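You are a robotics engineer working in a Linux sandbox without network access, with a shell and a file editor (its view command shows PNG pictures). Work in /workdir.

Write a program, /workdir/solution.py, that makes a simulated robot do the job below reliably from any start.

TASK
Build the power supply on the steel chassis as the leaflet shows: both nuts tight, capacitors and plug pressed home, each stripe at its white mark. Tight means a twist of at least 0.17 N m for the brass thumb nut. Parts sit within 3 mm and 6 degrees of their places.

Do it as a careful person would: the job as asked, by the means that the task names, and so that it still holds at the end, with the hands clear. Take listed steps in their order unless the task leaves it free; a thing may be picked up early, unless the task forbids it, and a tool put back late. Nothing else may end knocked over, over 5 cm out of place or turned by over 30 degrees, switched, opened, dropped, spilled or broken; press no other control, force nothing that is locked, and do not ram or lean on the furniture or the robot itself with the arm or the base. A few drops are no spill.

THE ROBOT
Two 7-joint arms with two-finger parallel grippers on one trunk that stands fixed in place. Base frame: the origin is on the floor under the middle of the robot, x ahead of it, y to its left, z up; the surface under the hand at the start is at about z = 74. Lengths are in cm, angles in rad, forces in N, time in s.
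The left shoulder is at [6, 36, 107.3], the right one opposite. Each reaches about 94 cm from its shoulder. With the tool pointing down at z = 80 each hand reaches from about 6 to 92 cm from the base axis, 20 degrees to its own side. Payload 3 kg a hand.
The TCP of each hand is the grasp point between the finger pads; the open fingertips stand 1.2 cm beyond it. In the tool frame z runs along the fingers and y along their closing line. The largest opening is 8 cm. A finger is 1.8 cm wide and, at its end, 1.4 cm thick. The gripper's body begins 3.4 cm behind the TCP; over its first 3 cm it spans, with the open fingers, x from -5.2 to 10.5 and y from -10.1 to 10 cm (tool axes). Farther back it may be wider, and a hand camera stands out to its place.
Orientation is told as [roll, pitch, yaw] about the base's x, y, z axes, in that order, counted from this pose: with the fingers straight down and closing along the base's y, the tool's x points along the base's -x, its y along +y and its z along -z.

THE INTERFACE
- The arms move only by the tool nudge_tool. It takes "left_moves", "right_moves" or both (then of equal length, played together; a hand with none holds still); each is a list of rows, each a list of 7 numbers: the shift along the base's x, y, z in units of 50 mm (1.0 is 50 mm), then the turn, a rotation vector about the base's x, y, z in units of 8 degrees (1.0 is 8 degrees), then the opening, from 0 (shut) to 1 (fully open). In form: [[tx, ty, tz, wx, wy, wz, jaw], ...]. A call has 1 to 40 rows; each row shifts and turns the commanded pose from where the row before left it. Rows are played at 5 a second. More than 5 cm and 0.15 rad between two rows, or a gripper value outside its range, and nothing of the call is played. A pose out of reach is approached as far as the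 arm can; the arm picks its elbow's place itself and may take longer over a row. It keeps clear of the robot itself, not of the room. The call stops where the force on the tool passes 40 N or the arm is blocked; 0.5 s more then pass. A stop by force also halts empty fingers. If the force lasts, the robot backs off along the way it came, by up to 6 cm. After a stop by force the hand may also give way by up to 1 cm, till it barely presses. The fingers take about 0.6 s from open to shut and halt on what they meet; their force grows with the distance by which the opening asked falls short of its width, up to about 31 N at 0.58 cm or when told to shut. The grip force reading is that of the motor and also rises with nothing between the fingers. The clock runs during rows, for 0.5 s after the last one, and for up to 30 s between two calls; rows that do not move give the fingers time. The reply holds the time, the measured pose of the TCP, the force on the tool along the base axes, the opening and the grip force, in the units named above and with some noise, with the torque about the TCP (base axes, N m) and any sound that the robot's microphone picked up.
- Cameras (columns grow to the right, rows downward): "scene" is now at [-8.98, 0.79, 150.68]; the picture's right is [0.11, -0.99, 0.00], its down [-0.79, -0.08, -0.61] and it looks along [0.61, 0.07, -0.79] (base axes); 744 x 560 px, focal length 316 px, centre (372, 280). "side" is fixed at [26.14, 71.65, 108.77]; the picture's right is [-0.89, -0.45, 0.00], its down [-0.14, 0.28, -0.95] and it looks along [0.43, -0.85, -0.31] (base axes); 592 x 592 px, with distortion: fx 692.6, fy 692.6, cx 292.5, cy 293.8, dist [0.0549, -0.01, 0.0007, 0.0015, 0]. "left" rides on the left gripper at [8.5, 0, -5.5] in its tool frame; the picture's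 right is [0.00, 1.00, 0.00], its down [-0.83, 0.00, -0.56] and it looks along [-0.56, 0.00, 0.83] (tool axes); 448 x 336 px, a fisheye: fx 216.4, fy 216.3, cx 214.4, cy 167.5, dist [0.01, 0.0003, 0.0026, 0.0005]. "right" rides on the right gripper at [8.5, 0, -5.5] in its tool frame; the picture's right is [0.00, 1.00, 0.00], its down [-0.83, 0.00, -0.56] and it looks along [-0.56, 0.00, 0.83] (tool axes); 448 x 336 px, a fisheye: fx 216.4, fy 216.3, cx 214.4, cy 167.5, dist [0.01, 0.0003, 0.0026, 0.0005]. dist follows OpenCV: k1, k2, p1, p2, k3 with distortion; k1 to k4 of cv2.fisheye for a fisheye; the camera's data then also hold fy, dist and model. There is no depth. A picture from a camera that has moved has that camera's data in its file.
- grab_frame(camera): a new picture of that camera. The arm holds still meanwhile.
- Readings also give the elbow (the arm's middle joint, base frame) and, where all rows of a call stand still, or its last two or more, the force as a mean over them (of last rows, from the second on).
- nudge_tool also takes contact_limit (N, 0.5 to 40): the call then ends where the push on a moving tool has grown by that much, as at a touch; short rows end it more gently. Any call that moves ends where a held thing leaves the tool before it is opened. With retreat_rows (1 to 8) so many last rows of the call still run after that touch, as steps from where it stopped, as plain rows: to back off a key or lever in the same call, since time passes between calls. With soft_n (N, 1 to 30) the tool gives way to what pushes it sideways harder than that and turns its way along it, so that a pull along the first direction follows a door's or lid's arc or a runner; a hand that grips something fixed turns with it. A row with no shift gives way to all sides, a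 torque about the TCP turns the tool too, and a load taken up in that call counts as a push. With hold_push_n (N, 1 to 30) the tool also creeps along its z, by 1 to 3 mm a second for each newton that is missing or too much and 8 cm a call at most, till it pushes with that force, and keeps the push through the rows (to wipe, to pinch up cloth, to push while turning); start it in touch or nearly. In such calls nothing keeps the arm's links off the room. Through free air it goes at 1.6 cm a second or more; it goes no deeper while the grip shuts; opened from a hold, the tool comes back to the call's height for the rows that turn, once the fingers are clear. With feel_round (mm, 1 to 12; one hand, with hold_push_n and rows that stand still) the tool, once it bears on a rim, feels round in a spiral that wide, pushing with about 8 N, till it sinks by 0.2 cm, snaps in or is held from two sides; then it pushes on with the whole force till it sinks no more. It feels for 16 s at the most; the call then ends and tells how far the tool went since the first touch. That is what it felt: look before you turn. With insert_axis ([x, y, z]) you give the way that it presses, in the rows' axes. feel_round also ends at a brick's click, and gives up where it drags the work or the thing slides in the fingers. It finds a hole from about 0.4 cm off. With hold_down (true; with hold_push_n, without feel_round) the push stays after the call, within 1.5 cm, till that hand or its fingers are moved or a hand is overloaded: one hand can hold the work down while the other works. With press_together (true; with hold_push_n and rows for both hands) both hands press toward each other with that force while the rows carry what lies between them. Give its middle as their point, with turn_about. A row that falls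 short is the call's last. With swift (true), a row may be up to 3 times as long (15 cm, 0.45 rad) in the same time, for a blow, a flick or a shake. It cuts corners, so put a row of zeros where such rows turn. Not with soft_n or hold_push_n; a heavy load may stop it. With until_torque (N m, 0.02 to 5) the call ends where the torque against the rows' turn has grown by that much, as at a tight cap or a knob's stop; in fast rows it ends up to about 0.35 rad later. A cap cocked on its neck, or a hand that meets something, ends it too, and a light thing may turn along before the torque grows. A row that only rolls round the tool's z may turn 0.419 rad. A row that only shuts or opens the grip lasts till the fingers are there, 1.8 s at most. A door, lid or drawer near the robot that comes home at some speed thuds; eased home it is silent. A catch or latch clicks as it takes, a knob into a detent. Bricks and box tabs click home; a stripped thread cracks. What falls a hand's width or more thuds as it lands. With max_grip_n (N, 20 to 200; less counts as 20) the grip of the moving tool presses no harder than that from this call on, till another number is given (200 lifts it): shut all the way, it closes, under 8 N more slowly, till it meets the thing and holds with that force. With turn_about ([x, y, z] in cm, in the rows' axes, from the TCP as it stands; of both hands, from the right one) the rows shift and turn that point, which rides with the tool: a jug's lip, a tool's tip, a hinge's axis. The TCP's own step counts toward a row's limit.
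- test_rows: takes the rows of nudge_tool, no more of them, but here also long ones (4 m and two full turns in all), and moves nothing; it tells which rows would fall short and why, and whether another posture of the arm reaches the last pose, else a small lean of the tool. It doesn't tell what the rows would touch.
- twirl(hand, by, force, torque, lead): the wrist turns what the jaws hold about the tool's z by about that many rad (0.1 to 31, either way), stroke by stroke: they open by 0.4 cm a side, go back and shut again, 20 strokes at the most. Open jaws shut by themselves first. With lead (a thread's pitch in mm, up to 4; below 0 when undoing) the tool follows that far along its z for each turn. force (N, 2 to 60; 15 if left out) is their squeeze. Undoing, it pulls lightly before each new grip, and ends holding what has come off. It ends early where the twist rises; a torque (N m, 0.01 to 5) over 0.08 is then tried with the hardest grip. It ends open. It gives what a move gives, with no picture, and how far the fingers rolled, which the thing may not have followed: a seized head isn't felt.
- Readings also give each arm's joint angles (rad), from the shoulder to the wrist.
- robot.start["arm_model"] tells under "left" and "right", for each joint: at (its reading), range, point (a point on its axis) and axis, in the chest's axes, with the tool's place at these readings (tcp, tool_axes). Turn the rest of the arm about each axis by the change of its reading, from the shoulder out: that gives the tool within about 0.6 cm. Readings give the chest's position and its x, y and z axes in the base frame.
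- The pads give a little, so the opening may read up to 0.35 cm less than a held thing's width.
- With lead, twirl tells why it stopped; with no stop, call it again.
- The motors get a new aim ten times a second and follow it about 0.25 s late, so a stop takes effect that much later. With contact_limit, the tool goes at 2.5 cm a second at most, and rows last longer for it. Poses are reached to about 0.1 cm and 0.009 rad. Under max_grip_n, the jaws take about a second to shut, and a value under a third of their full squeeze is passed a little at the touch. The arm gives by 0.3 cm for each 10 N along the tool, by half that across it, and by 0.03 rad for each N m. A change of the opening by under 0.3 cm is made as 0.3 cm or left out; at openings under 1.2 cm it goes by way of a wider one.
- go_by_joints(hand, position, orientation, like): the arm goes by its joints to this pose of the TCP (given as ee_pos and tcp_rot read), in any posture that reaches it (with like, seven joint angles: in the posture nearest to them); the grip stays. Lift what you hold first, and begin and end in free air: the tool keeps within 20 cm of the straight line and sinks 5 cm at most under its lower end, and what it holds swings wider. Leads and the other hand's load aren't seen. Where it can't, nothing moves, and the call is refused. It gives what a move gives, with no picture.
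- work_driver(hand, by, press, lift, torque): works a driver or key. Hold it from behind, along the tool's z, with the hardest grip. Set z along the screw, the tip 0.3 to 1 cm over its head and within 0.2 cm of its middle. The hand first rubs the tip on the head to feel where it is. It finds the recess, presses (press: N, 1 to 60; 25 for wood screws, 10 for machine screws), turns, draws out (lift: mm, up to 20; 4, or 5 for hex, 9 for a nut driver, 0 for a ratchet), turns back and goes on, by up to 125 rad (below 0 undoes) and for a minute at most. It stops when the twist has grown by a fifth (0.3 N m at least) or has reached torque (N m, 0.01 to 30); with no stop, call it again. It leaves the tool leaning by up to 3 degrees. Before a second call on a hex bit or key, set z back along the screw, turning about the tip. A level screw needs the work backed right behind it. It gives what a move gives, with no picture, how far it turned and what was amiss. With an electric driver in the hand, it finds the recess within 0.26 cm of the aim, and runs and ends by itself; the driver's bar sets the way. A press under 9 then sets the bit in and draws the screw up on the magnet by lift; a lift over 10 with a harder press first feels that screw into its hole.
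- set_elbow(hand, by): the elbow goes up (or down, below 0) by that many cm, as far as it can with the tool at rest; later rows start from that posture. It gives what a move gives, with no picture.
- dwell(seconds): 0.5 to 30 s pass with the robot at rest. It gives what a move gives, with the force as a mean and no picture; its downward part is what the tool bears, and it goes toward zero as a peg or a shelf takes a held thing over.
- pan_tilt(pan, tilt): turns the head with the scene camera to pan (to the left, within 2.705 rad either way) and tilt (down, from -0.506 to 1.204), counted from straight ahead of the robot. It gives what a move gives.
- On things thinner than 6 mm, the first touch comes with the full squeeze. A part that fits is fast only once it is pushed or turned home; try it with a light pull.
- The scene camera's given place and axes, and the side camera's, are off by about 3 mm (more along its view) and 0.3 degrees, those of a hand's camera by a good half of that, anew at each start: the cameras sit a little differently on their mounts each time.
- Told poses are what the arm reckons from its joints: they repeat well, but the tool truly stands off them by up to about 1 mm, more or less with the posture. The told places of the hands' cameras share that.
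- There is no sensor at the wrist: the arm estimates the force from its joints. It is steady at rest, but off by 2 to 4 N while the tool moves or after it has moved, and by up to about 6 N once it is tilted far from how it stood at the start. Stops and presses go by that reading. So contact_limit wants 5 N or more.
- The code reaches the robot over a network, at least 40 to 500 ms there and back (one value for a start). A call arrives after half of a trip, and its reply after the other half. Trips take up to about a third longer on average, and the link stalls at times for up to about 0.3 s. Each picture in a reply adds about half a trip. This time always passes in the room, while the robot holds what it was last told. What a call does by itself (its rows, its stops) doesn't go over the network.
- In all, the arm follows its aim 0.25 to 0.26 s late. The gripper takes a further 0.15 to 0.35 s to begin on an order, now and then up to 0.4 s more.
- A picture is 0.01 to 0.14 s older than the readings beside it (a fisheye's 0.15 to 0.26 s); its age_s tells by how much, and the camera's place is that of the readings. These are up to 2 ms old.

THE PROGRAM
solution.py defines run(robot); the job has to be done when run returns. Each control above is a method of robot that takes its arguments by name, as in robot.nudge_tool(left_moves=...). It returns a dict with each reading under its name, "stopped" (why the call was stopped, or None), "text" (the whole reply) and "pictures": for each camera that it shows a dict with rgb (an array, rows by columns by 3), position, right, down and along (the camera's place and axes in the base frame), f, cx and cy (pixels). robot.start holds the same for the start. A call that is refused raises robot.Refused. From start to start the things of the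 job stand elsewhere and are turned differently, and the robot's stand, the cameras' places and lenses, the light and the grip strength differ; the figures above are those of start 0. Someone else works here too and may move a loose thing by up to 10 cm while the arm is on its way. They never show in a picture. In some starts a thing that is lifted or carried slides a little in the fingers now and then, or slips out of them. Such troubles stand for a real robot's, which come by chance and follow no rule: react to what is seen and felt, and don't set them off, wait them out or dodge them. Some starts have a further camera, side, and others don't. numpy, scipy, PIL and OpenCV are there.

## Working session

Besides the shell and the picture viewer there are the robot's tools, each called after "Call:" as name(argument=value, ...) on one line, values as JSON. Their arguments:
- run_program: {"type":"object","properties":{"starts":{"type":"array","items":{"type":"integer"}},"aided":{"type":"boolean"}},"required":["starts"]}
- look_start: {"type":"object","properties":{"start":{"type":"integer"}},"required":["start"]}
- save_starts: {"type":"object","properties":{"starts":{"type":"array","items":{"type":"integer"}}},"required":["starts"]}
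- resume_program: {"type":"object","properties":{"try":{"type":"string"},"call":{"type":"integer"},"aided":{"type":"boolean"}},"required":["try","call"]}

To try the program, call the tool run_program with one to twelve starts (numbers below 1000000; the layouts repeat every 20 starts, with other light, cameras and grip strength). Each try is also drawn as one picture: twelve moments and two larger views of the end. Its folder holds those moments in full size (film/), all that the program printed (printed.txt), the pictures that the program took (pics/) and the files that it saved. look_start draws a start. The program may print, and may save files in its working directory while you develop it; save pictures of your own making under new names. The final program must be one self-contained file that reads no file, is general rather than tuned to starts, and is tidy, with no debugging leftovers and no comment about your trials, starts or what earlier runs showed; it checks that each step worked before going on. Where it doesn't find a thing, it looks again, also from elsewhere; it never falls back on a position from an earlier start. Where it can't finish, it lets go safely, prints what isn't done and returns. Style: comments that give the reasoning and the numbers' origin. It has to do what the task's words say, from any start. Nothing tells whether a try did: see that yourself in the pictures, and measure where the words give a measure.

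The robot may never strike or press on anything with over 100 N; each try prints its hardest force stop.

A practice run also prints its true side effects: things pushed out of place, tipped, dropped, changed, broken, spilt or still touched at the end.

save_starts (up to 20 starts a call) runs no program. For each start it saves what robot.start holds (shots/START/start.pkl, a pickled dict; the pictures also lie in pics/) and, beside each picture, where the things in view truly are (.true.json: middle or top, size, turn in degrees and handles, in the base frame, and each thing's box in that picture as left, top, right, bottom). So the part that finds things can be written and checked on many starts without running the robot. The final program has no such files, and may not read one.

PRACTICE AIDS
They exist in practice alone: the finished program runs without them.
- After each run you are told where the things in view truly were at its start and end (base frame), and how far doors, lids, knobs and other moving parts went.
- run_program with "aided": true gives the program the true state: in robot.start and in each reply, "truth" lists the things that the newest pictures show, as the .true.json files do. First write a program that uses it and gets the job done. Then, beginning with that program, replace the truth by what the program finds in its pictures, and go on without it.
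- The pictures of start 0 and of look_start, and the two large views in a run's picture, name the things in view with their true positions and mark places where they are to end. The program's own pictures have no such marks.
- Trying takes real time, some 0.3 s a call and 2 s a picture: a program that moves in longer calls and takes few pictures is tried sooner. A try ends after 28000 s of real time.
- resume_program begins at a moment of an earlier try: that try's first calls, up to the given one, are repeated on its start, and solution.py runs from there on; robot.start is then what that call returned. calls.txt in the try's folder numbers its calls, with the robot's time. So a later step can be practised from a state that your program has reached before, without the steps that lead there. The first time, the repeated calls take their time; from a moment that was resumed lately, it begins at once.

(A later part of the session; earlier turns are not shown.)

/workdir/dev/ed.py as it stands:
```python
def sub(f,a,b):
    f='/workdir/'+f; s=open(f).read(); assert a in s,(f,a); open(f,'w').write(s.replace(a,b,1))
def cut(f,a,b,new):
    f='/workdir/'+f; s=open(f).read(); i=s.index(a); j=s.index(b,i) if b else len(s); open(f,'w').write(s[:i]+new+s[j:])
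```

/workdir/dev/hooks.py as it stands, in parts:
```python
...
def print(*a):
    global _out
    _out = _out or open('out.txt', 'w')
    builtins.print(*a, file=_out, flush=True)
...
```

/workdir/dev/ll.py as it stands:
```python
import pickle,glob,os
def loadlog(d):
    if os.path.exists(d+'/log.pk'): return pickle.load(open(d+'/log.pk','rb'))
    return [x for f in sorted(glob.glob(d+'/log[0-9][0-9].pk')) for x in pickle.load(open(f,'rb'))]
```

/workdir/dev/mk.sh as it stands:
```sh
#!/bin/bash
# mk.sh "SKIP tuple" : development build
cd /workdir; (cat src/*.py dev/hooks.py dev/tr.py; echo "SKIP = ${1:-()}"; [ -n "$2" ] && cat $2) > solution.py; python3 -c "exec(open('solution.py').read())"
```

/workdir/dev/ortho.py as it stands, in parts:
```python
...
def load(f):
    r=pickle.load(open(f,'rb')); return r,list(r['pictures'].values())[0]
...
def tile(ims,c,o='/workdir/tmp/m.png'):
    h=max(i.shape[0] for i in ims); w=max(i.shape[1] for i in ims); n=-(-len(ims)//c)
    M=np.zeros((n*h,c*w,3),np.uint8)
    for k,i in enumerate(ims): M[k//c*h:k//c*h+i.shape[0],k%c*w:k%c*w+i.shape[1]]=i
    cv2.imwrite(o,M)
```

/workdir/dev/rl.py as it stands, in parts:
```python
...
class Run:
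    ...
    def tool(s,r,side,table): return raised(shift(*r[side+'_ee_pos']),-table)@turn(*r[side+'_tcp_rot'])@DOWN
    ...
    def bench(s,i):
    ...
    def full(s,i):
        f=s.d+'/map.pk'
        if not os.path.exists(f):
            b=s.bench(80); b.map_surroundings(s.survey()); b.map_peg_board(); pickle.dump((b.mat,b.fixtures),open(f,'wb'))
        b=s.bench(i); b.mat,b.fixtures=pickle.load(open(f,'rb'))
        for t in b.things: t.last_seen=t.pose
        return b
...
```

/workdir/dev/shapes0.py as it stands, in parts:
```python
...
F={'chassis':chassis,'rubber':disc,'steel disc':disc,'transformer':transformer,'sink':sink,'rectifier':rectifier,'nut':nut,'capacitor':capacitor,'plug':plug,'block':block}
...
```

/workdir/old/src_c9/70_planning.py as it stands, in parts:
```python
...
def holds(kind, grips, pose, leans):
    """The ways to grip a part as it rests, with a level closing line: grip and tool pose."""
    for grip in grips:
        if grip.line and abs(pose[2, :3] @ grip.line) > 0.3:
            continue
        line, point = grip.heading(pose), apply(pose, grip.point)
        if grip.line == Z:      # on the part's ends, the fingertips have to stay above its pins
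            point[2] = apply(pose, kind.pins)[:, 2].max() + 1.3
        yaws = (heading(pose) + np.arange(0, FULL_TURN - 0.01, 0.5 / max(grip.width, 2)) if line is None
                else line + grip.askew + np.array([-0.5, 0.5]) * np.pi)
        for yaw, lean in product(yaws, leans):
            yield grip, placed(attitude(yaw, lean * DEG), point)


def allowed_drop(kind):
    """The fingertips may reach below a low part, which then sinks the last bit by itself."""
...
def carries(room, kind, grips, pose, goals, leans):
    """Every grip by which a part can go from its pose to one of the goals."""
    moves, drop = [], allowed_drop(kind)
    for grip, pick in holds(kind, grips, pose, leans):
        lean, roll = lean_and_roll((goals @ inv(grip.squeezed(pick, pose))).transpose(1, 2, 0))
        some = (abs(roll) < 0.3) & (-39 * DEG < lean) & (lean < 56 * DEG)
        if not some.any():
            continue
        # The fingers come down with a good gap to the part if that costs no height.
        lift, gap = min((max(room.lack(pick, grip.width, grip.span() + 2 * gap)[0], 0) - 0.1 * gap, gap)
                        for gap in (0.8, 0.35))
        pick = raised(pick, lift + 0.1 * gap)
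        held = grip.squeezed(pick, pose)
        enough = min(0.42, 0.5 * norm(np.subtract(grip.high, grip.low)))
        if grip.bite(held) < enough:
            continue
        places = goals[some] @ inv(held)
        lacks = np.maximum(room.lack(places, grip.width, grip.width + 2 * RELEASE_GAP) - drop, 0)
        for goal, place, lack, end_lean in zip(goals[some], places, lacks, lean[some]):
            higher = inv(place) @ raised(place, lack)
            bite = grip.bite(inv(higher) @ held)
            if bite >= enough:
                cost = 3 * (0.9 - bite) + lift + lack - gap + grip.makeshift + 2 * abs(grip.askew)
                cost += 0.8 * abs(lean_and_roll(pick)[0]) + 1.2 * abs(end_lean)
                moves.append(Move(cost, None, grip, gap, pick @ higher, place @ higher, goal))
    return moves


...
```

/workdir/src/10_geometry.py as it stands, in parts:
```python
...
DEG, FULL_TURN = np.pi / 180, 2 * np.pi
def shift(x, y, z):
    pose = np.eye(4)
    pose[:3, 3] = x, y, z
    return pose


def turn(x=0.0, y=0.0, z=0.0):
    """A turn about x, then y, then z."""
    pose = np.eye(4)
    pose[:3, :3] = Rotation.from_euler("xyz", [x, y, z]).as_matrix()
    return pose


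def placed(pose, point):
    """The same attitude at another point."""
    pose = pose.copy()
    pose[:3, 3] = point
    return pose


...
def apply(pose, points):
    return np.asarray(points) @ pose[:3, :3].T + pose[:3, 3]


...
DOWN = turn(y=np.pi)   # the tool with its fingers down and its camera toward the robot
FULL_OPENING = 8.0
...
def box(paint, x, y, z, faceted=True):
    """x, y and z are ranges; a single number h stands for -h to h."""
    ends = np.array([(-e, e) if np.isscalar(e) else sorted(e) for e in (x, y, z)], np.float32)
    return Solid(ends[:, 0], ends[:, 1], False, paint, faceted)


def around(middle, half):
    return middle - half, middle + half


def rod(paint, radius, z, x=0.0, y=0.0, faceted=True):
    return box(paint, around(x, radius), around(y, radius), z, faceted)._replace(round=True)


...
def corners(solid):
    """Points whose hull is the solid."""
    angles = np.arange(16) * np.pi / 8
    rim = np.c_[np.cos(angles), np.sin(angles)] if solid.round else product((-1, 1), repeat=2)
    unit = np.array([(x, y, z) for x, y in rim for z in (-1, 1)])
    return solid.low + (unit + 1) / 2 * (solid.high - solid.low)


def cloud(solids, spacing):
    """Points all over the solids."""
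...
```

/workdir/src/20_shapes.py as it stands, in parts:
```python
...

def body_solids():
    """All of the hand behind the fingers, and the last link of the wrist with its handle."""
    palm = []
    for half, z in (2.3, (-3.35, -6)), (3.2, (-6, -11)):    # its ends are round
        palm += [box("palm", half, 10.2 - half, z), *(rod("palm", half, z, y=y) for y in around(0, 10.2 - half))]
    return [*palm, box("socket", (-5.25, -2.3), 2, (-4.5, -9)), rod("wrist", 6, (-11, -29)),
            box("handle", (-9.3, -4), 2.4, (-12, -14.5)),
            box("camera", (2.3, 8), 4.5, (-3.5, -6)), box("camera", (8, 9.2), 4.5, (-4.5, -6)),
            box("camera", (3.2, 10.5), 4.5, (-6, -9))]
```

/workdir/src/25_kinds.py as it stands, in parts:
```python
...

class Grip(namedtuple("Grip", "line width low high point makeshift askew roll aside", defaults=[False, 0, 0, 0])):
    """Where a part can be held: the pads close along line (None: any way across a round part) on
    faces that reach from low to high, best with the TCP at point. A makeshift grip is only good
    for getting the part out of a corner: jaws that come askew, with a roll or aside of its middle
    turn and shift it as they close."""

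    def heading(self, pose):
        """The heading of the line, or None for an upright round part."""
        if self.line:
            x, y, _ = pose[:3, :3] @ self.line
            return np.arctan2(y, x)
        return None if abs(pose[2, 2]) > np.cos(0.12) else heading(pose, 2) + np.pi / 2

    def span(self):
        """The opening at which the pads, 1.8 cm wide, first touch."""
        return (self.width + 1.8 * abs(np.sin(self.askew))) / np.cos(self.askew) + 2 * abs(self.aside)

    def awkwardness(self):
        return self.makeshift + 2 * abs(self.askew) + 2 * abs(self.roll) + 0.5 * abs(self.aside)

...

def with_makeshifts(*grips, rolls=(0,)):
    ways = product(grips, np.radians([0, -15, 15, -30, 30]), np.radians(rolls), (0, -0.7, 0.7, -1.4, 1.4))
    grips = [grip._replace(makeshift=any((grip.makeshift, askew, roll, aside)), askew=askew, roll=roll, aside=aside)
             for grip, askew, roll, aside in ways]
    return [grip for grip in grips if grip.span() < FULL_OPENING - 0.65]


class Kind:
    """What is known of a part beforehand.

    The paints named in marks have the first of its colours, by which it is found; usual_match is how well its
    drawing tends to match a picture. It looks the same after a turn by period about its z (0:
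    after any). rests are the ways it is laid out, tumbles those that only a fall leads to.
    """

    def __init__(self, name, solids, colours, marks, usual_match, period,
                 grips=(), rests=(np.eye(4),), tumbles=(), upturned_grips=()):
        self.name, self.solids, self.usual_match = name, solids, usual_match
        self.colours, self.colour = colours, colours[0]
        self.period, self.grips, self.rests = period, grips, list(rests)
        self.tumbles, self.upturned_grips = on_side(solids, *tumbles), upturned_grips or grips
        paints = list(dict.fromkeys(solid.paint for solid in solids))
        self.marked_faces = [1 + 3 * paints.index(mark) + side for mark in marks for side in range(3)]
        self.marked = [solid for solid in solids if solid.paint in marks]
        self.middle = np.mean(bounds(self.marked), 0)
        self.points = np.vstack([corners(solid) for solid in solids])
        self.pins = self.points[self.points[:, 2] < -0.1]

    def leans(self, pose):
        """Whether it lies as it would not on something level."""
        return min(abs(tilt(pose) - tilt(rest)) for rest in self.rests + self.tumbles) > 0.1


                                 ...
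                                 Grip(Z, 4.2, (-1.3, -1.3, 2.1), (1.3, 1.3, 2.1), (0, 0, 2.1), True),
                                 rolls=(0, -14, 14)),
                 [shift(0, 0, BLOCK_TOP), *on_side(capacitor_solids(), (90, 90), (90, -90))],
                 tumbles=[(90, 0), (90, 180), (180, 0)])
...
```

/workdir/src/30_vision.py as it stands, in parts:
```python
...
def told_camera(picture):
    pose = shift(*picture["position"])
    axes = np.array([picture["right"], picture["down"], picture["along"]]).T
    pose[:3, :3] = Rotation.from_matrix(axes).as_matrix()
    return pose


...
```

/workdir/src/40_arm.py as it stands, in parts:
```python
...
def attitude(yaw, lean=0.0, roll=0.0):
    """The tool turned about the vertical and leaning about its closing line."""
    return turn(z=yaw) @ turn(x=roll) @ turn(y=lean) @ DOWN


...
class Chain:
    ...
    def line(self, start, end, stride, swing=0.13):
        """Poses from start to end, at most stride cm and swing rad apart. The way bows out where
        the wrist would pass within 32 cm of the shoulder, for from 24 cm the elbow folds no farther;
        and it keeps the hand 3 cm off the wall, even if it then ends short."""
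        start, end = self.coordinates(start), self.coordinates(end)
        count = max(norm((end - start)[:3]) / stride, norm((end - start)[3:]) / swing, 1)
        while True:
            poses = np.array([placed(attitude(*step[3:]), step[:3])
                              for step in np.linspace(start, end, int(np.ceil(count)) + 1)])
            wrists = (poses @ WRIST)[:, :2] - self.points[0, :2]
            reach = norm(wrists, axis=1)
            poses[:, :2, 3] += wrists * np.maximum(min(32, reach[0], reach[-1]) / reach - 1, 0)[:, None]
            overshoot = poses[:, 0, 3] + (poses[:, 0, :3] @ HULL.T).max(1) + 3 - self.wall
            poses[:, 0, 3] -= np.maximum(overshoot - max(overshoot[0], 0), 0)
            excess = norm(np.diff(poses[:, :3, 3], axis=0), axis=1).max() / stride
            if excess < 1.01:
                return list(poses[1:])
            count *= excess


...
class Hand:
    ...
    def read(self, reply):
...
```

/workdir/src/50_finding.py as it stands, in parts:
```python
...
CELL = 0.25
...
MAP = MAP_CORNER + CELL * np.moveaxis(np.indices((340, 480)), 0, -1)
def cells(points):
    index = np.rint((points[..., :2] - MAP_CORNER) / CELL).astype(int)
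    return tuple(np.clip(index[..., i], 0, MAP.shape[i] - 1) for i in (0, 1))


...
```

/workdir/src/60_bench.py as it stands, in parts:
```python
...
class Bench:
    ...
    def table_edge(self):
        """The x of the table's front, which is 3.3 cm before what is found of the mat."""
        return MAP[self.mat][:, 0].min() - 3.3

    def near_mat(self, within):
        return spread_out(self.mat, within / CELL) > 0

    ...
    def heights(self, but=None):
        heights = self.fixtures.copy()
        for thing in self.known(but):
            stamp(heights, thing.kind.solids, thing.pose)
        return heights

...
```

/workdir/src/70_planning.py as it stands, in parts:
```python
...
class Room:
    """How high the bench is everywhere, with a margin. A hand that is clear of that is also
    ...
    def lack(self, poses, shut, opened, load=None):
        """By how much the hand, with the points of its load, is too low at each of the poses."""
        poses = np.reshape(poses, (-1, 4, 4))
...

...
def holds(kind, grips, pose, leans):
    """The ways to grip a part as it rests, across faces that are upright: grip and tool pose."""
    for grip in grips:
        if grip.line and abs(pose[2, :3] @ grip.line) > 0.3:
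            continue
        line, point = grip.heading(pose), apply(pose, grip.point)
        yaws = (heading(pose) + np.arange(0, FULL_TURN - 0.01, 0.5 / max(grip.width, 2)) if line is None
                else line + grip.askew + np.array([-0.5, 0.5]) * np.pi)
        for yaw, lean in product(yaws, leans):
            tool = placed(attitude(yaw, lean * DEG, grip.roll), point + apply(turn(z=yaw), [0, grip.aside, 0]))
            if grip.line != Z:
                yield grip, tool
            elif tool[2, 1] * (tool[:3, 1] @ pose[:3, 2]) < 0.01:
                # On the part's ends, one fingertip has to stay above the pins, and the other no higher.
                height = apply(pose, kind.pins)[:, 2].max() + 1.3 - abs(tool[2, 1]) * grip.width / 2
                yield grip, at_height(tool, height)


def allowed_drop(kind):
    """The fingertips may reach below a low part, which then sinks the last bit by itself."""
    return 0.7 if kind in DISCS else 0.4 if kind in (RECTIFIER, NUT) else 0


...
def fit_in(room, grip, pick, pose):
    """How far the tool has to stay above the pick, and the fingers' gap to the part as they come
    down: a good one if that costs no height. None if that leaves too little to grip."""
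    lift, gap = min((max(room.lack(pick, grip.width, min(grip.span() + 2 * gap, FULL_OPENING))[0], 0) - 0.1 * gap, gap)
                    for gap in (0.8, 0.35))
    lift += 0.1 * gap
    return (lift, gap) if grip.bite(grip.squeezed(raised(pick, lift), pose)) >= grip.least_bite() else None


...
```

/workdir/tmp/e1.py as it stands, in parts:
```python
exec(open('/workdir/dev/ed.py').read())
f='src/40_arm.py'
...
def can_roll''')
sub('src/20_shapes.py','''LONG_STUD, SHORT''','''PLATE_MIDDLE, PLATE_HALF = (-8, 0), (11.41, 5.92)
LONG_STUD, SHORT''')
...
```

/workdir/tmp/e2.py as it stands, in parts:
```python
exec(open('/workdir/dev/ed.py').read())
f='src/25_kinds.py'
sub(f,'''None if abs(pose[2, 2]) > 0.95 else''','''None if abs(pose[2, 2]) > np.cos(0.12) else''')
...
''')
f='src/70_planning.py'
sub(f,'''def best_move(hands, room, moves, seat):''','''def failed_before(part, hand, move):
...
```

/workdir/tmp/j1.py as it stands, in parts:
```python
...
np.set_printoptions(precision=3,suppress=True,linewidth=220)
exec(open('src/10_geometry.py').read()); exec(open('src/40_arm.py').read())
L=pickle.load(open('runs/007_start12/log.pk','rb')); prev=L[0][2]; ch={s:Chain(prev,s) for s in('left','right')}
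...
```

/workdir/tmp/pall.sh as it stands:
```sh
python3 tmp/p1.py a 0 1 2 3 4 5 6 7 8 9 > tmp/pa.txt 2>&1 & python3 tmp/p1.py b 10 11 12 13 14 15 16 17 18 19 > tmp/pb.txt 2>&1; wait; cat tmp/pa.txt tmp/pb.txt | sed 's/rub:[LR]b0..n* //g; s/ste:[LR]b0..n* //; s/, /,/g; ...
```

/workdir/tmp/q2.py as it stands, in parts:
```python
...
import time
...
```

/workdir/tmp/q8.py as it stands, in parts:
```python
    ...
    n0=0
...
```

View /workdir/tmp/m.png

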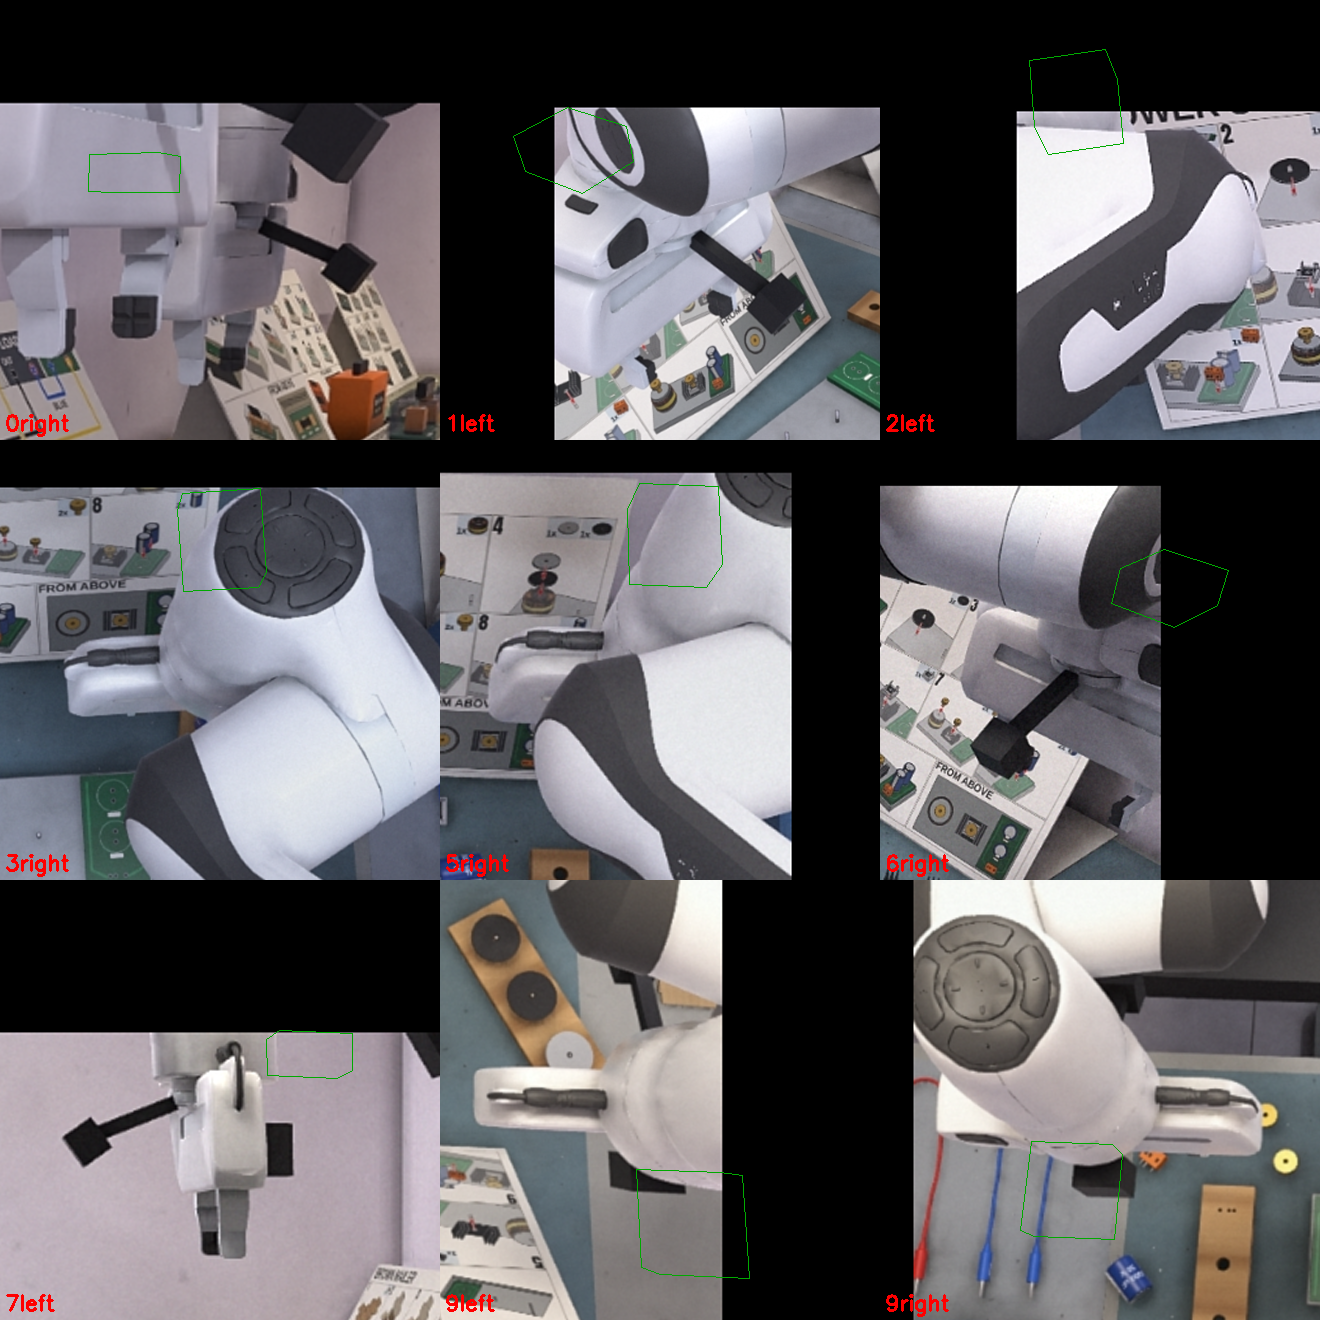

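```bash
cd /workdir && grep -h -B2 -A1 leant runs/018_start8/out.txt runs/023_start37/out.txt | cut -c1-260 | head -20; grep -h '"handle"\|"camera"' old/*/20_shapes.py | sort | uniq -c; cat > tmp/q16.py <<'E'
exec(open('/workdir/dev/rl.py').read())
ims=[]
for k,side in ((7,'left'),(0,'right'),(1,'left'),(6,'right')):
    s=pickle.load(open(f'shots/{k}/start.pkl','rb')); p=s['pictures']['side']; F=shift(*s[side+'_ee_pos'])@turn(*s[side+'_tcp_rot'])@DOWN
    print((inv(F)@told_camera(s['pictures'][side]))[:3,3])
    def px(P):
        q=(apply(F,P)-p['position'])@np.array([p['right'],p['down'],p['along']]).T
        return cv2.projectPoints(q,np.zeros(3),np.zeros(3),np.array([[p['f'],0,p['cx']],[0,p.get('fy',p['f']),p['cy']],[0,0,1.]]),np.array(p.get('dist',[0.]*5),float))[0][:,0]
    c=px([[5,0,-6]])[0]; r=p['f']*10/norm(F[:3,3]-p['position']); f=500/(2*r)
    im=cv2.warpAffine(p['rgb'][...,::-1],np.array([[f,0,250-f*c[0]],[0,f,250-f*c[1]]]),(500,500),flags=2)
    for x in [box('c',(6.4,9.2),2,(-3.5,-6)),box('c',(9.2,10.5),2,(-4.5,-8)),box('c',(2.3,9.2),2,(-5.8,-10))]:
        cv2.polylines(im,[cv2.convexHull(((px(corners(x))-c)*f+250).astype(np.int32))],True,(0,200,0),1)
    ims.append(im)
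tile(ims,2,'tmp/m.png')
E
python3 tmp/q16.py
```

```text
#1117 move ===== plug left lay grip 0 gap 0.80 bite 0.59 cost 8.51 [51.42 14.42 3.97 -.22 .96 .00] [46.79 -10.06 1.97 -2.88 -.61 .00]
#1121 part plug [50.16 14.73 3.64] err[.06 .03 -.06] y78 t180 0.90 1.76 [.00 .03 .00 -.00 -.00 .00]
   [1123 nudge_tool t=2106.5] the arm was blocked | the left wrist leant on something, up to 17 N
   [1124 nudge_tool t=2107.7]  | the left wrist leant on something, up to 10 N
   [1125 dwell t=2108.8]  | the left wrist leant on something, up to 10 N
#1126 part plug [50.15 14.73 3.65] err[.05 .03 -.05] y78 t180 0.90 1.61 [-.00 .01 .01 -.00 -.00 -.00]
   [1127 nudge_tool t=2110.4] the arm was blocked (hand on something outside) | the left wrist leant on something, up to 22 N
   [1128 nudge_tool t=2112.0] the arm was blocked | the left wrist leant on something, up to 15 N
Setback: the hand met something.
--
#1152 part plug [50.14 14.71 3.64] err[.04 .01 -.06] y78 t180 0.90 1.71 [-.05 -.00 .00 -.00 -.00 -.00]
#1156 part plug [50.15 14.71 3.63] err[.05 .01 -.07] y78 t180 0.89 1.59 [.01 .01 -.01 -.00 -.00 -.01]
   [1157 nudge_tool t=2178.3] the arm was blocked | the left wrist leant on something, up to 12 N
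   [1158 nudge_tool t=2179.4] the arm was blocked | the left wrist leant on something, up to 16 N
   [1160 nudge_tool t=2182.4]  | the left wrist leant on something, up to 20 N
   [1161 nudge_tool t=2184.1]  | the left wrist leant on something, up to 20 N
#1161 shut l p[51.54 14.29 4.22] F[0.8 0.4 2.5] w2.28 [.12 -.14 .26 -.01 -.00 .00]
   [1162 dwell t=2185.5]  | the left wrist leant on something, up to 20 N
#1163 grip plug [50.12 14.59 3.63] err[.02 -.01 -.07] y77 t180
   [1164 nudge_tool t=2187.6]  | the left wrist leant on something, up to 20 N
      7             box("camera", (2.3, 8), 4.5, (-3.5, -6)), box("camera", (8, 9.2), 4.5, (-4.5, -6)),
      7             box("camera", (3.2, 10.5), 4.5, (-6, -9))]
      4             box("handle", (-9.3, -4), 2.4, (-12, -14.5)),
[ 8.55   0.057 -5.5  ]
[ 8.48   0.137 -5.45 ]
[ 8.53  0.05 -5.52]
[ 8.48   0.157 -5.45 ]
```

View /workdir/tmp/m.png

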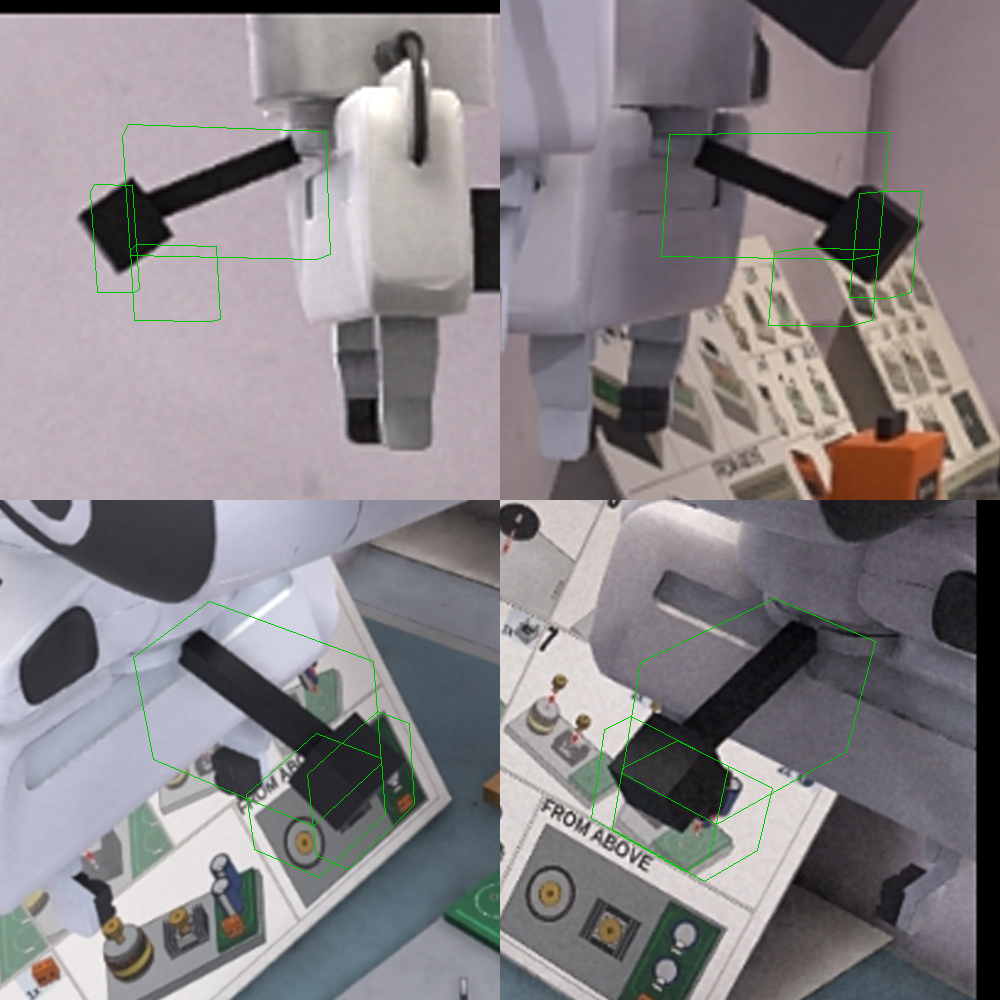

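```bash
cd /workdir && grep -c leant runs/018_start8/out.txt runs/023_start37/out.txt; grep -h -B3 -A1 leant runs/023_start37/out.txt | cut -c1-200 | head -9; grep -l '"handle"' old/*/20_shapes.py; ls -d old/src*; grep -h '"wrist"' old/*/20_shapes.py runs/018_start8/solution.py runs/023_start37/solution.py| cut -c1-120 | uniq -c; grep -c '"handle"' runs/018_start8/solution.py runs/023_start37/solution.py
```

```text
runs/018_start8/out.txt:11
runs/023_start37/out.txt:2
#548 move ===== capacitor right stand grip 0 gap 0.80 bite 0.59 cost 6.80 [70.38 -28.40 1.97 2.79 -.61 .00] [49.38 -24.98 4.10 1.44 .96 .00]
#552 base wooden [49.20 -25.50 .70] err[-.10 -.00 .00] y-90 0.92 [-.11 -.04 -.00 -.00 .00 -.01]
#555 part capaci [69.60 -28.18 1.48] err[.00 -.08 -.02] y71 t90 0.91 0.91 1.11 [.05 -.09 -.00 -.04 .01 .01]
   [556 nudge_tool t=1121.3] the arm was blocked | the right wrist leant on something, up to 81 N / hardest press of base, trunk or arm so far: 81 N
Setback: the hand met something on its way.
--
   [578 nudge_tool t=1174.5]  | hardest press of base, trunk or arm so far: 81 N
   [579 dwell t=1175.5]  | hardest press of base, trunk or arm so far: 81 N
#580 part capaci [69.57 -28.20 1.47] err[-.03 -.10 -.03] y71 t90 0.92 0.92 1.13 [.10 -.04 -.00 -.00 .00 .00]
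old/src_c6/20_shapes.py
old/src_c7/20_shapes.py
old/src_c8/20_shapes.py
old/src_c9/20_shapes.py
old/src_c4
old/src_c5
old/src_c6
old/src_c7
old/src_c8
old/src_c9
old/src_ctx3
      5             box("socket", (-5.25, -2.3), 2, (-4.5, -9)), rod("wrist", 6, (-11, -29)),
runs/018_start8/solution.py:0
runs/023_start37/solution.py:1
```

```bash
cd /workdir && ls runs/018_start8 runs/023_start37; cat > tmp/q17.py <<'E'
exec(open('/workdir/dev/rl.py').read())
for d,ii,side in (('018_start8',(1123,1127,1161),'left'),('023_start37',(556,),'right')):
    try: R=Run('runs/'+d)
    except Exception as e: print(e); continue
    for i in ii:
        b=R.full(i); r=R.L[i][2]; T=R.tool(r,side,74); H=b.heights()
        print(d,i,T[:3,3],'z',T[:3,2],'x',T[:3,0],r[side+'_joint angles'],b.table_edge()+60)
        for s in body_solids():
            P=apply(T,cloud([s],.5)); dd=H[cells(P)]-P[:,2]
            if dd.max()>-2.5: print('   ',s.paint,dd.max().round(1),P[dd.argmax()],P[:,0].max().round(1))
E
python3 tmp/q17.py
```

```text
runs/018_start8:
cal.pk
calls.txt
film.png
out.txt
printed.txt
solution.py

runs/023_start37:
cal.pk
calls.txt
film
film.png
log00.pk
log01.pk
log02.pk
log03.pk
log04.pk
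log05.pk
log06.pk
log07.pk
log08.pk
log09.pk
log10.pk
log11.pk
log12.pk
log13.pk
log14.pk
log15.pk
out.txt
pics
printed.txt
solution.py
list index out of range
023_start37 556 [ 68.53 -28.02  11.08] z [-0.463  0.168 -0.87 ] x [ 0.821 -0.29  -0.493] [-0.141, 0.831, 0.281, 1.395, 0.009, 1.408, -2.704] 84.95
```

```bash
cd /workdir && cat > tmp/e.py <<'E'
exec(open('/workdir/dev/ed.py').read())
cut('src/20_shapes.py','def body_solids',None,'''def body_solids():
    """All of the hand behind the fingers, and the last link of the wrist. The palm's ends are
    round; a handle stands over one of them and a cable over the other."""
    palm = []
    for half, z in (2.3, (-3.35, -6)), (3.2, (-6, -15.5)):
        palm += [box("palm", half, 10.2 - half, z), *(rod("palm", half, z, y=y) for y in around(0, 10.2 - half))]
    return [*palm, box("socket", (-5.25, -2.3), 2, (-4.5, -9)), rod("wrist", 6, (-11, -29)),
            box("strut", (2.3, 8), 0.7, (-6.5, -10)),
            box("camera", (8, 10), 1.9, (-4.9, -8.4)), box("camera", (10, 11.2), 1.9, (-5.9, -8.4))]
''')
sub('src/40_arm.py','3 cm off the wall','4 cm off the wall')
sub('src/40_arm.py','.max(1) + 3 - self.wall','.max(1) + 4 - self.wall')
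E
python3 tmp/e.py; rm -f runs/*/map.pk; bash tmp/pall.sh
```

```text
0 rec:Ll7[5,5]L cap:Rs+b0.5 cap:Rl9[15,15]Rs+ 11
1 plu:Rl7[-5,-5]nLs- cap:Rl9Rs+ 10
2 plu:Ls- cap:Rl8Rs+ cap:Rl9g75Rs+ 13
3 plu:Ll8Ls- cap:Rl7[20,20]Rs+ 11
4 plu:Ll9[5,5]Ls- cap:Rl10Rs+ 11
5 cap:Rl7Rs+ cap:Rl34Rs+b0.5 13
6 plu:Ls+b0.5 4
7 cap:Rs+ cap:Rl7Rs+ 9
8 plu:Rl6g50b0.5Ls- 6
9 plu:Ls- cap:Rl7[5,5]Rs+b0.5 cap:Rl6[5,5]Rs+ 14
10 plu:Rl8g50b0.5Ls- cap:Rl10Rs+ 11
11 plu:Rl8g50b0.5Ls+b0.5 cap:Rl9Rs+ cap:Rl8Rs+ 15
12 plu:Rl10Ls+b0.5 cap:Rl8g75Rs- 10
13 plu:Rl8[5,5]Ls- cap:Rl6g75Rs+ 10
14 cap:Rl9Rs- cap:Rl12Rs+ 15
15 plu:Ls- cap:Rl5Ls+ cap:Rl5[5,5]g75Ls+ 13
16 plu:Ls+b0.5 5
17 plu:Ls- cap:Rl8Rs+ cap:Rl8Rs+ 15
18 cap:Rl7Rs+b0.5 cap:Rl8Rs+ 13
19 plu:Ll10Ls+b0.5 cap:Rl13[15,15]g75Rs+ cap:Rl11[-5,-5]g90Rs+ 16
```

```bash
cd /workdir && (timeout 560 python3 tmp/q8.py 1 031_start1219 028_start40 > tmp/qa.txt 2>&1 &) ; timeout 560 python3 tmp/q8.py 2 028_start29 028_start62 > tmp/qb.txt 2>&1; sleep 15; cat tmp/qa.txt tmp/qb.txt; python3 tmp/q2.py | cut -c1-400
```

```text
  45.3 -25.5 80 None [-6.7  1.8]
  33.5 -21.2 -148 (0, 0, 1) 0 0 0.7 [-6.7 -1.8]
  44.5 -23.2 15 (0, 0, 1) 15 0 -0.7 [-6.7  1.8]
  42.5 -23.2 -159 (0, 0, 1) 0 0 0.7 [-6.7 -1.8]
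  45.3 -23.2 127 (0, 0, 1) 15 0 -0.7 [-2.9 -1.7]
  45.8 -34.8 -68 (0, 0, 1) 30 0 0.7 [-6.7  1.8]
  45.3 -34.5 -95 None 30 0 -0.7 [-6.7  1.8]
028_start29 23 45.125
  43.8 -24.2 -172 (0, 0, 1) 0 0 1.4 [-6.9  0. ]
  45.5 -23.8 -17 (0, 0, 1) 0 0 0.7 [-2.9  1.7]
  42.8 -24.0 158 (0, 0, 1) -15 0 0.7 [-6.9  0. ]
028_start62 22 44.25
031_start1219 [ 66.58 -22.89   1.49] -122.99999999999999 [  5.984 -35.988  33.29 ] [ 0.151 -0.216  0.122  2.269  0.029  1.088  0.256]
 plan (Grip(line=None, width=3.0, low=(0, 0, 1.0), high=(0, 0, 3.6), point=(0, 0, 2.7), makeshift=True, askew=np.float64(-0.2617993877991494), roll=np.float64(0.0), aside=0), array([ 65.11 , -25.155,   1.537]), np.float64(0.733038285837619), (np.float64(0.26179938779914935), np.float64(-4.405723731764451e-17))) 4.543094635009766
031_start1219 [ 69.226 -26.554   1.49 ] 148.0 [  5.984 -35.988  33.29 ] [ 0.151 -0.216  0.122  2.269  0.029  1.088  0.256]
 plan (Grip(line=(0, 0, 1), width=4.2, low=(-1.3, -1.3, 2.1), high=(1.3, 1.3, 2.1), point=(0, 0, 2.1), makeshift=True, askew=np.float64(0.0), roll=np.float64(0.0), aside=0), array([ 67.446, -25.441,   2.86 ]), np.float64(1.0122909661567112), (np.float64(0.2617993877991493), np.float64(2.2510965147544542e-18))) 4.46688175201416
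```

```bash
cd /workdir && cat > tmp/e.py <<'E'
exec(open('/workdir/dev/ed.py').read())
sub('src/25_kinds.py','makeshift askew roll aside", defaults=[False, 0, 0, 0]','makeshift askew aside", defaults=[False, 0, 0]')
sub('src/25_kinds.py','''jaws that come askew, with a roll or aside of its middle
    turn and shift it as they close.''','''jaws that come askew, or aside of its middle, turn and
    shift it as they close.''')
sub('src/25_kinds.py',' + 2 * abs(self.roll) + 0.5 * abs(self.aside)',' + abs(self.aside)')
cut('src/25_kinds.py','def with_makeshifts(','class Kind:','''def with_makeshifts(*grips):
    grips = [grip._replace(makeshift=any((grip.makeshift, askew, aside)), askew=askew * DEG, aside=aside)
             for aside, askew, grip in product((0, -0.8, 0.8), (0, -15, 15, -30, 30), grips)]
    return [grip for grip in grips if grip.span() < FULL_OPENING - 0.7]


''')
sub('src/25_kinds.py',''' True),
                                 rolls=(0, -14, 14)),''',' True)),')
cut('src/70_planning.py','        yaws = (heading(pose)','def allowed_drop','''        if grip.line == Z:      # on the part's ends, the fingertips have to stay above its pins
            point[2] = apply(pose, kind.pins)[:, 2].max() + 1.3
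        yaws = (heading(pose) + np.arange(0, FULL_TURN - 0.01, 0.5 / max(grip.width, 2)) if line is None
                else line + grip.askew + np.array([-0.5, 0.5]) * np.pi)
        for yaw, lean in product(yaws, leans):
            yield grip, placed(attitude(yaw, lean * DEG), point) @ shift(0, grip.aside, 0)


''')
sub('src/70_planning.py','across faces that are upright:','with a level closing line:')
sub('src/70_planning.py','''    lift, gap = min((max(room.lack(pick, grip.width, min(grip.span() + 2 * gap, FULL_OPENING))[0], 0) - 0.1 * gap, gap)
                    for gap in (0.8, 0.35))''','''    lift, gap = min((max(room.lack(pick, grip.width, grip.span() + 2 * gap)[0], 0) - 0.1 * gap, gap)
                    for gap in (0.8, 0.35))''')
E
python3 tmp/e.py; sed -n '/def sideways/,/def next_move/p' src/70_planning.py; cat tmp/h5.py; cat dev/shv.py
```

```text
    def sideways(self, pose, then):
        """A move to a free spot, and a heading there, from which then() finds a move."""
        rest = resting(self.kind.solids, pose)
        if self.kind.leans(pose):
            rest = max([np.eye(4), *self.kind.rests, *self.kind.tumbles], key=lambda rest: rest[2, :3] @ pose[2, :3])
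        grips = dict.fromkeys(grip for grip, pick in holds(self.kind, self.grips(pose), pose, LEANS)
                              if fit_in(self.room, grip, pick, pose))
        grips = sorted(grips, key=Grip.awkwardness)[:12]
        seats = self.on_table([rest], 20) if tilt(rest) > 0.3 else self.stands()
        for seat, goals in seats if grips else ():
            onward = [(then(goal), goal) for goal in goals[::2]]
            onward = sorted((plan[0].cost, number, goal) for number, (plan, goal) in enumerate(onward) if plan)
            for count in (3, len(onward)) if onward else ():
                goals = np.array([goal for *_, goal in onward[:count]])
                plan = self.best(pose, [(seat, goals)], LEANS, grips)
                if plan:
                    return plan
        return None

    def shove(self, pose):
        """A push that brings a cornered part onto more level and open ground: with both fingertips,
        or with one of the open hand, which reaches farther into a corner."""
        points, heights = apply(pose, cloud(self.kind.solids, 0.4)), self.room.heights
        middle, with_part, moves = points.mean(0) * [1, 1, 0], Room(self.bench), []

        def blocked(step):
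            return (heights[cells(points + step)] > points[:, 2] + 0.25).sum()

        def cramped(point):
            """How uneven the ground is under the fingers, and under the whole hand."""
            distances = norm(MAP - point[:2], axis=-1)
            return 5 * heights[distances < 4.5].std() + 1.5 * heights[distances < 13].std()

        for bearing, length in product(np.arange(24) * FULL_TURN / 24, (2.5, 4, 6)):
            ahead, goal = turn(z=bearing)[:3, 0], middle + apply(turn(z=bearing), [length, 0, 0])
            if not self.bench.near_mat(2)[cells(goal)] or any(
                    blocked(ahead * far) > blocked(0) for far in np.arange(0, length, CELL)):
                continue
            # Toward the middle of the table's depth is safer, should the part roll on.
            cost = cramped(goal) + 0.15 * abs(goal[0] - self.bench.table_edge() - 25)
            x, y, z = apply(turn(z=-bearing), points - middle).T
            for quarter, lean, finger in product(range(4), range(-20, 21, 10), (-1, 0, 1)):
                opening, half = abs(finger) * FULL_OPENING, np.roll((0.9, 0.75 if finger else 1.5), quarter)
                met = (abs(y) < half[1]) & (x < 0)
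                tool = attitude(bearing + quarter * np.pi / 2, lean * DEG)
                way = [placed(tool, middle + ahead * (x[met].min() - half[0] + far)) @ shift(0, finger * 4.75, 0)
                       for far in np.linspace(-0.9, length, 8)]
                height = max(*self.room.lack(way, opening, opening), *with_part.lack(way[0], opening, opening))
                bite = z[met].max() - (height - 1.22)
                if bite > 0.15:
                    moves.append(Move(cost - 2 * min(bite, 0.5 + z.max() / 2) + abs(lean) * DEG, None, None,
                                      opening, raised(way[0], height), raised(way[-1], height), None))
        return best_move(self.hands, self.room, moves, self.part, TABLE_SEAT)

    def next_move(self, pose):
exec(open('/workdir/dev/rl.py').read())
SC=[]
def trace(w,*a):
    if w=='search': SC.append(round(max([s.score for s in a[1]],default=0),2))
for d in sys.argv[1:]:
    R=Run(d); sv=[R.view(i) for i in R.pics() if i<=int(re.search(r'#(\d+) search',open(d+'/out.txt').read())[1])]; b=Bench(); b.map_surroundings(sv); SC.clear(); b.search(sv,b.things); T=R.bench(80)
    e=[min(apart(t.pose,u.pose) for u in T.of_kind(t.kind) if u.pose is not None) if t.pose is not None else 99 for t in b.things]
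    print(d[-7:],round(max(e),2),min(SC),b.things[np.argmin(SC)].kind.name,end=' | ',flush=True)
# dev: force one shove per kind
_adv = Job.advance; SHOVED = set()
def advance(self, part, seat):
    import inspect
    if inspect.stack()[1].function == 'install' and part.kind in (SINK, RECTIFIER, NUT) and part.kind not in SHOVED:
        SHOVED.add(part.kind); return False
    return _adv(self, part, seat)
Job.advance = advance
```

```bash
cd /workdir && cat > tmp/e.py <<'E'
exec(open('/workdir/dev/ed.py').read())
sub('src/70_planning.py','''Room(self.bench), []

        def blocked''','''Room(self.bench), []
        depth = MAP[..., 0] - self.bench.table_edge()
        allowed = self.bench.near_mat(3) & (depth > 7)

        def blocked''')
sub('src/70_planning.py','''            if not self.bench.near_mat(2)[cells(goal)] or any(
                    blocked(ahead * far) > blocked(0) for far in np.arange(0, length, CELL)):''','''            if not allowed[cells(goal)] or any(blocked(ahead * far) > blocked(0) for far in np.arange(0, length, CELL)):''')
sub('src/70_planning.py','abs(goal[0] - self.bench.table_edge() - 25)','abs(depth[cells(goal)] - 25)')
E
python3 tmp/e.py; (python3 tmp/h5.py runs/028_start{29,30,31,33,36,37,40} > tmp/qa.txt 2>&1 &); python3 tmp/h5.py runs/028_start{41,62,79} runs/031_* ; sleep 20; cat tmp/qa.txt; dev/mk.sh; df -h /workdir | tail -1
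```

```text
start41 0.22 0.98 capacitor | start62 0.07 1.0 rectifier | start79 0.18 1.01 heat sink | art1213 0.12 1.11 rubber disc | art1214 0.11 0.97 capacitor | art1217 0.13 0.94 capacitor | art1219 0.25 0.92 heat sink | start29 0.13 1.01 heat sink | start30 0.14 1.04 heat sink | start31 0.16 0.89 rectifier | start33 0.11 1.08 rectifier | start36 0.22 0.86 heat sink | start37 0.15 0.77 capacitor | start40 0.09 0.94 thumb nut | /dev/vda        252G  7.2G   75G   9% /
```

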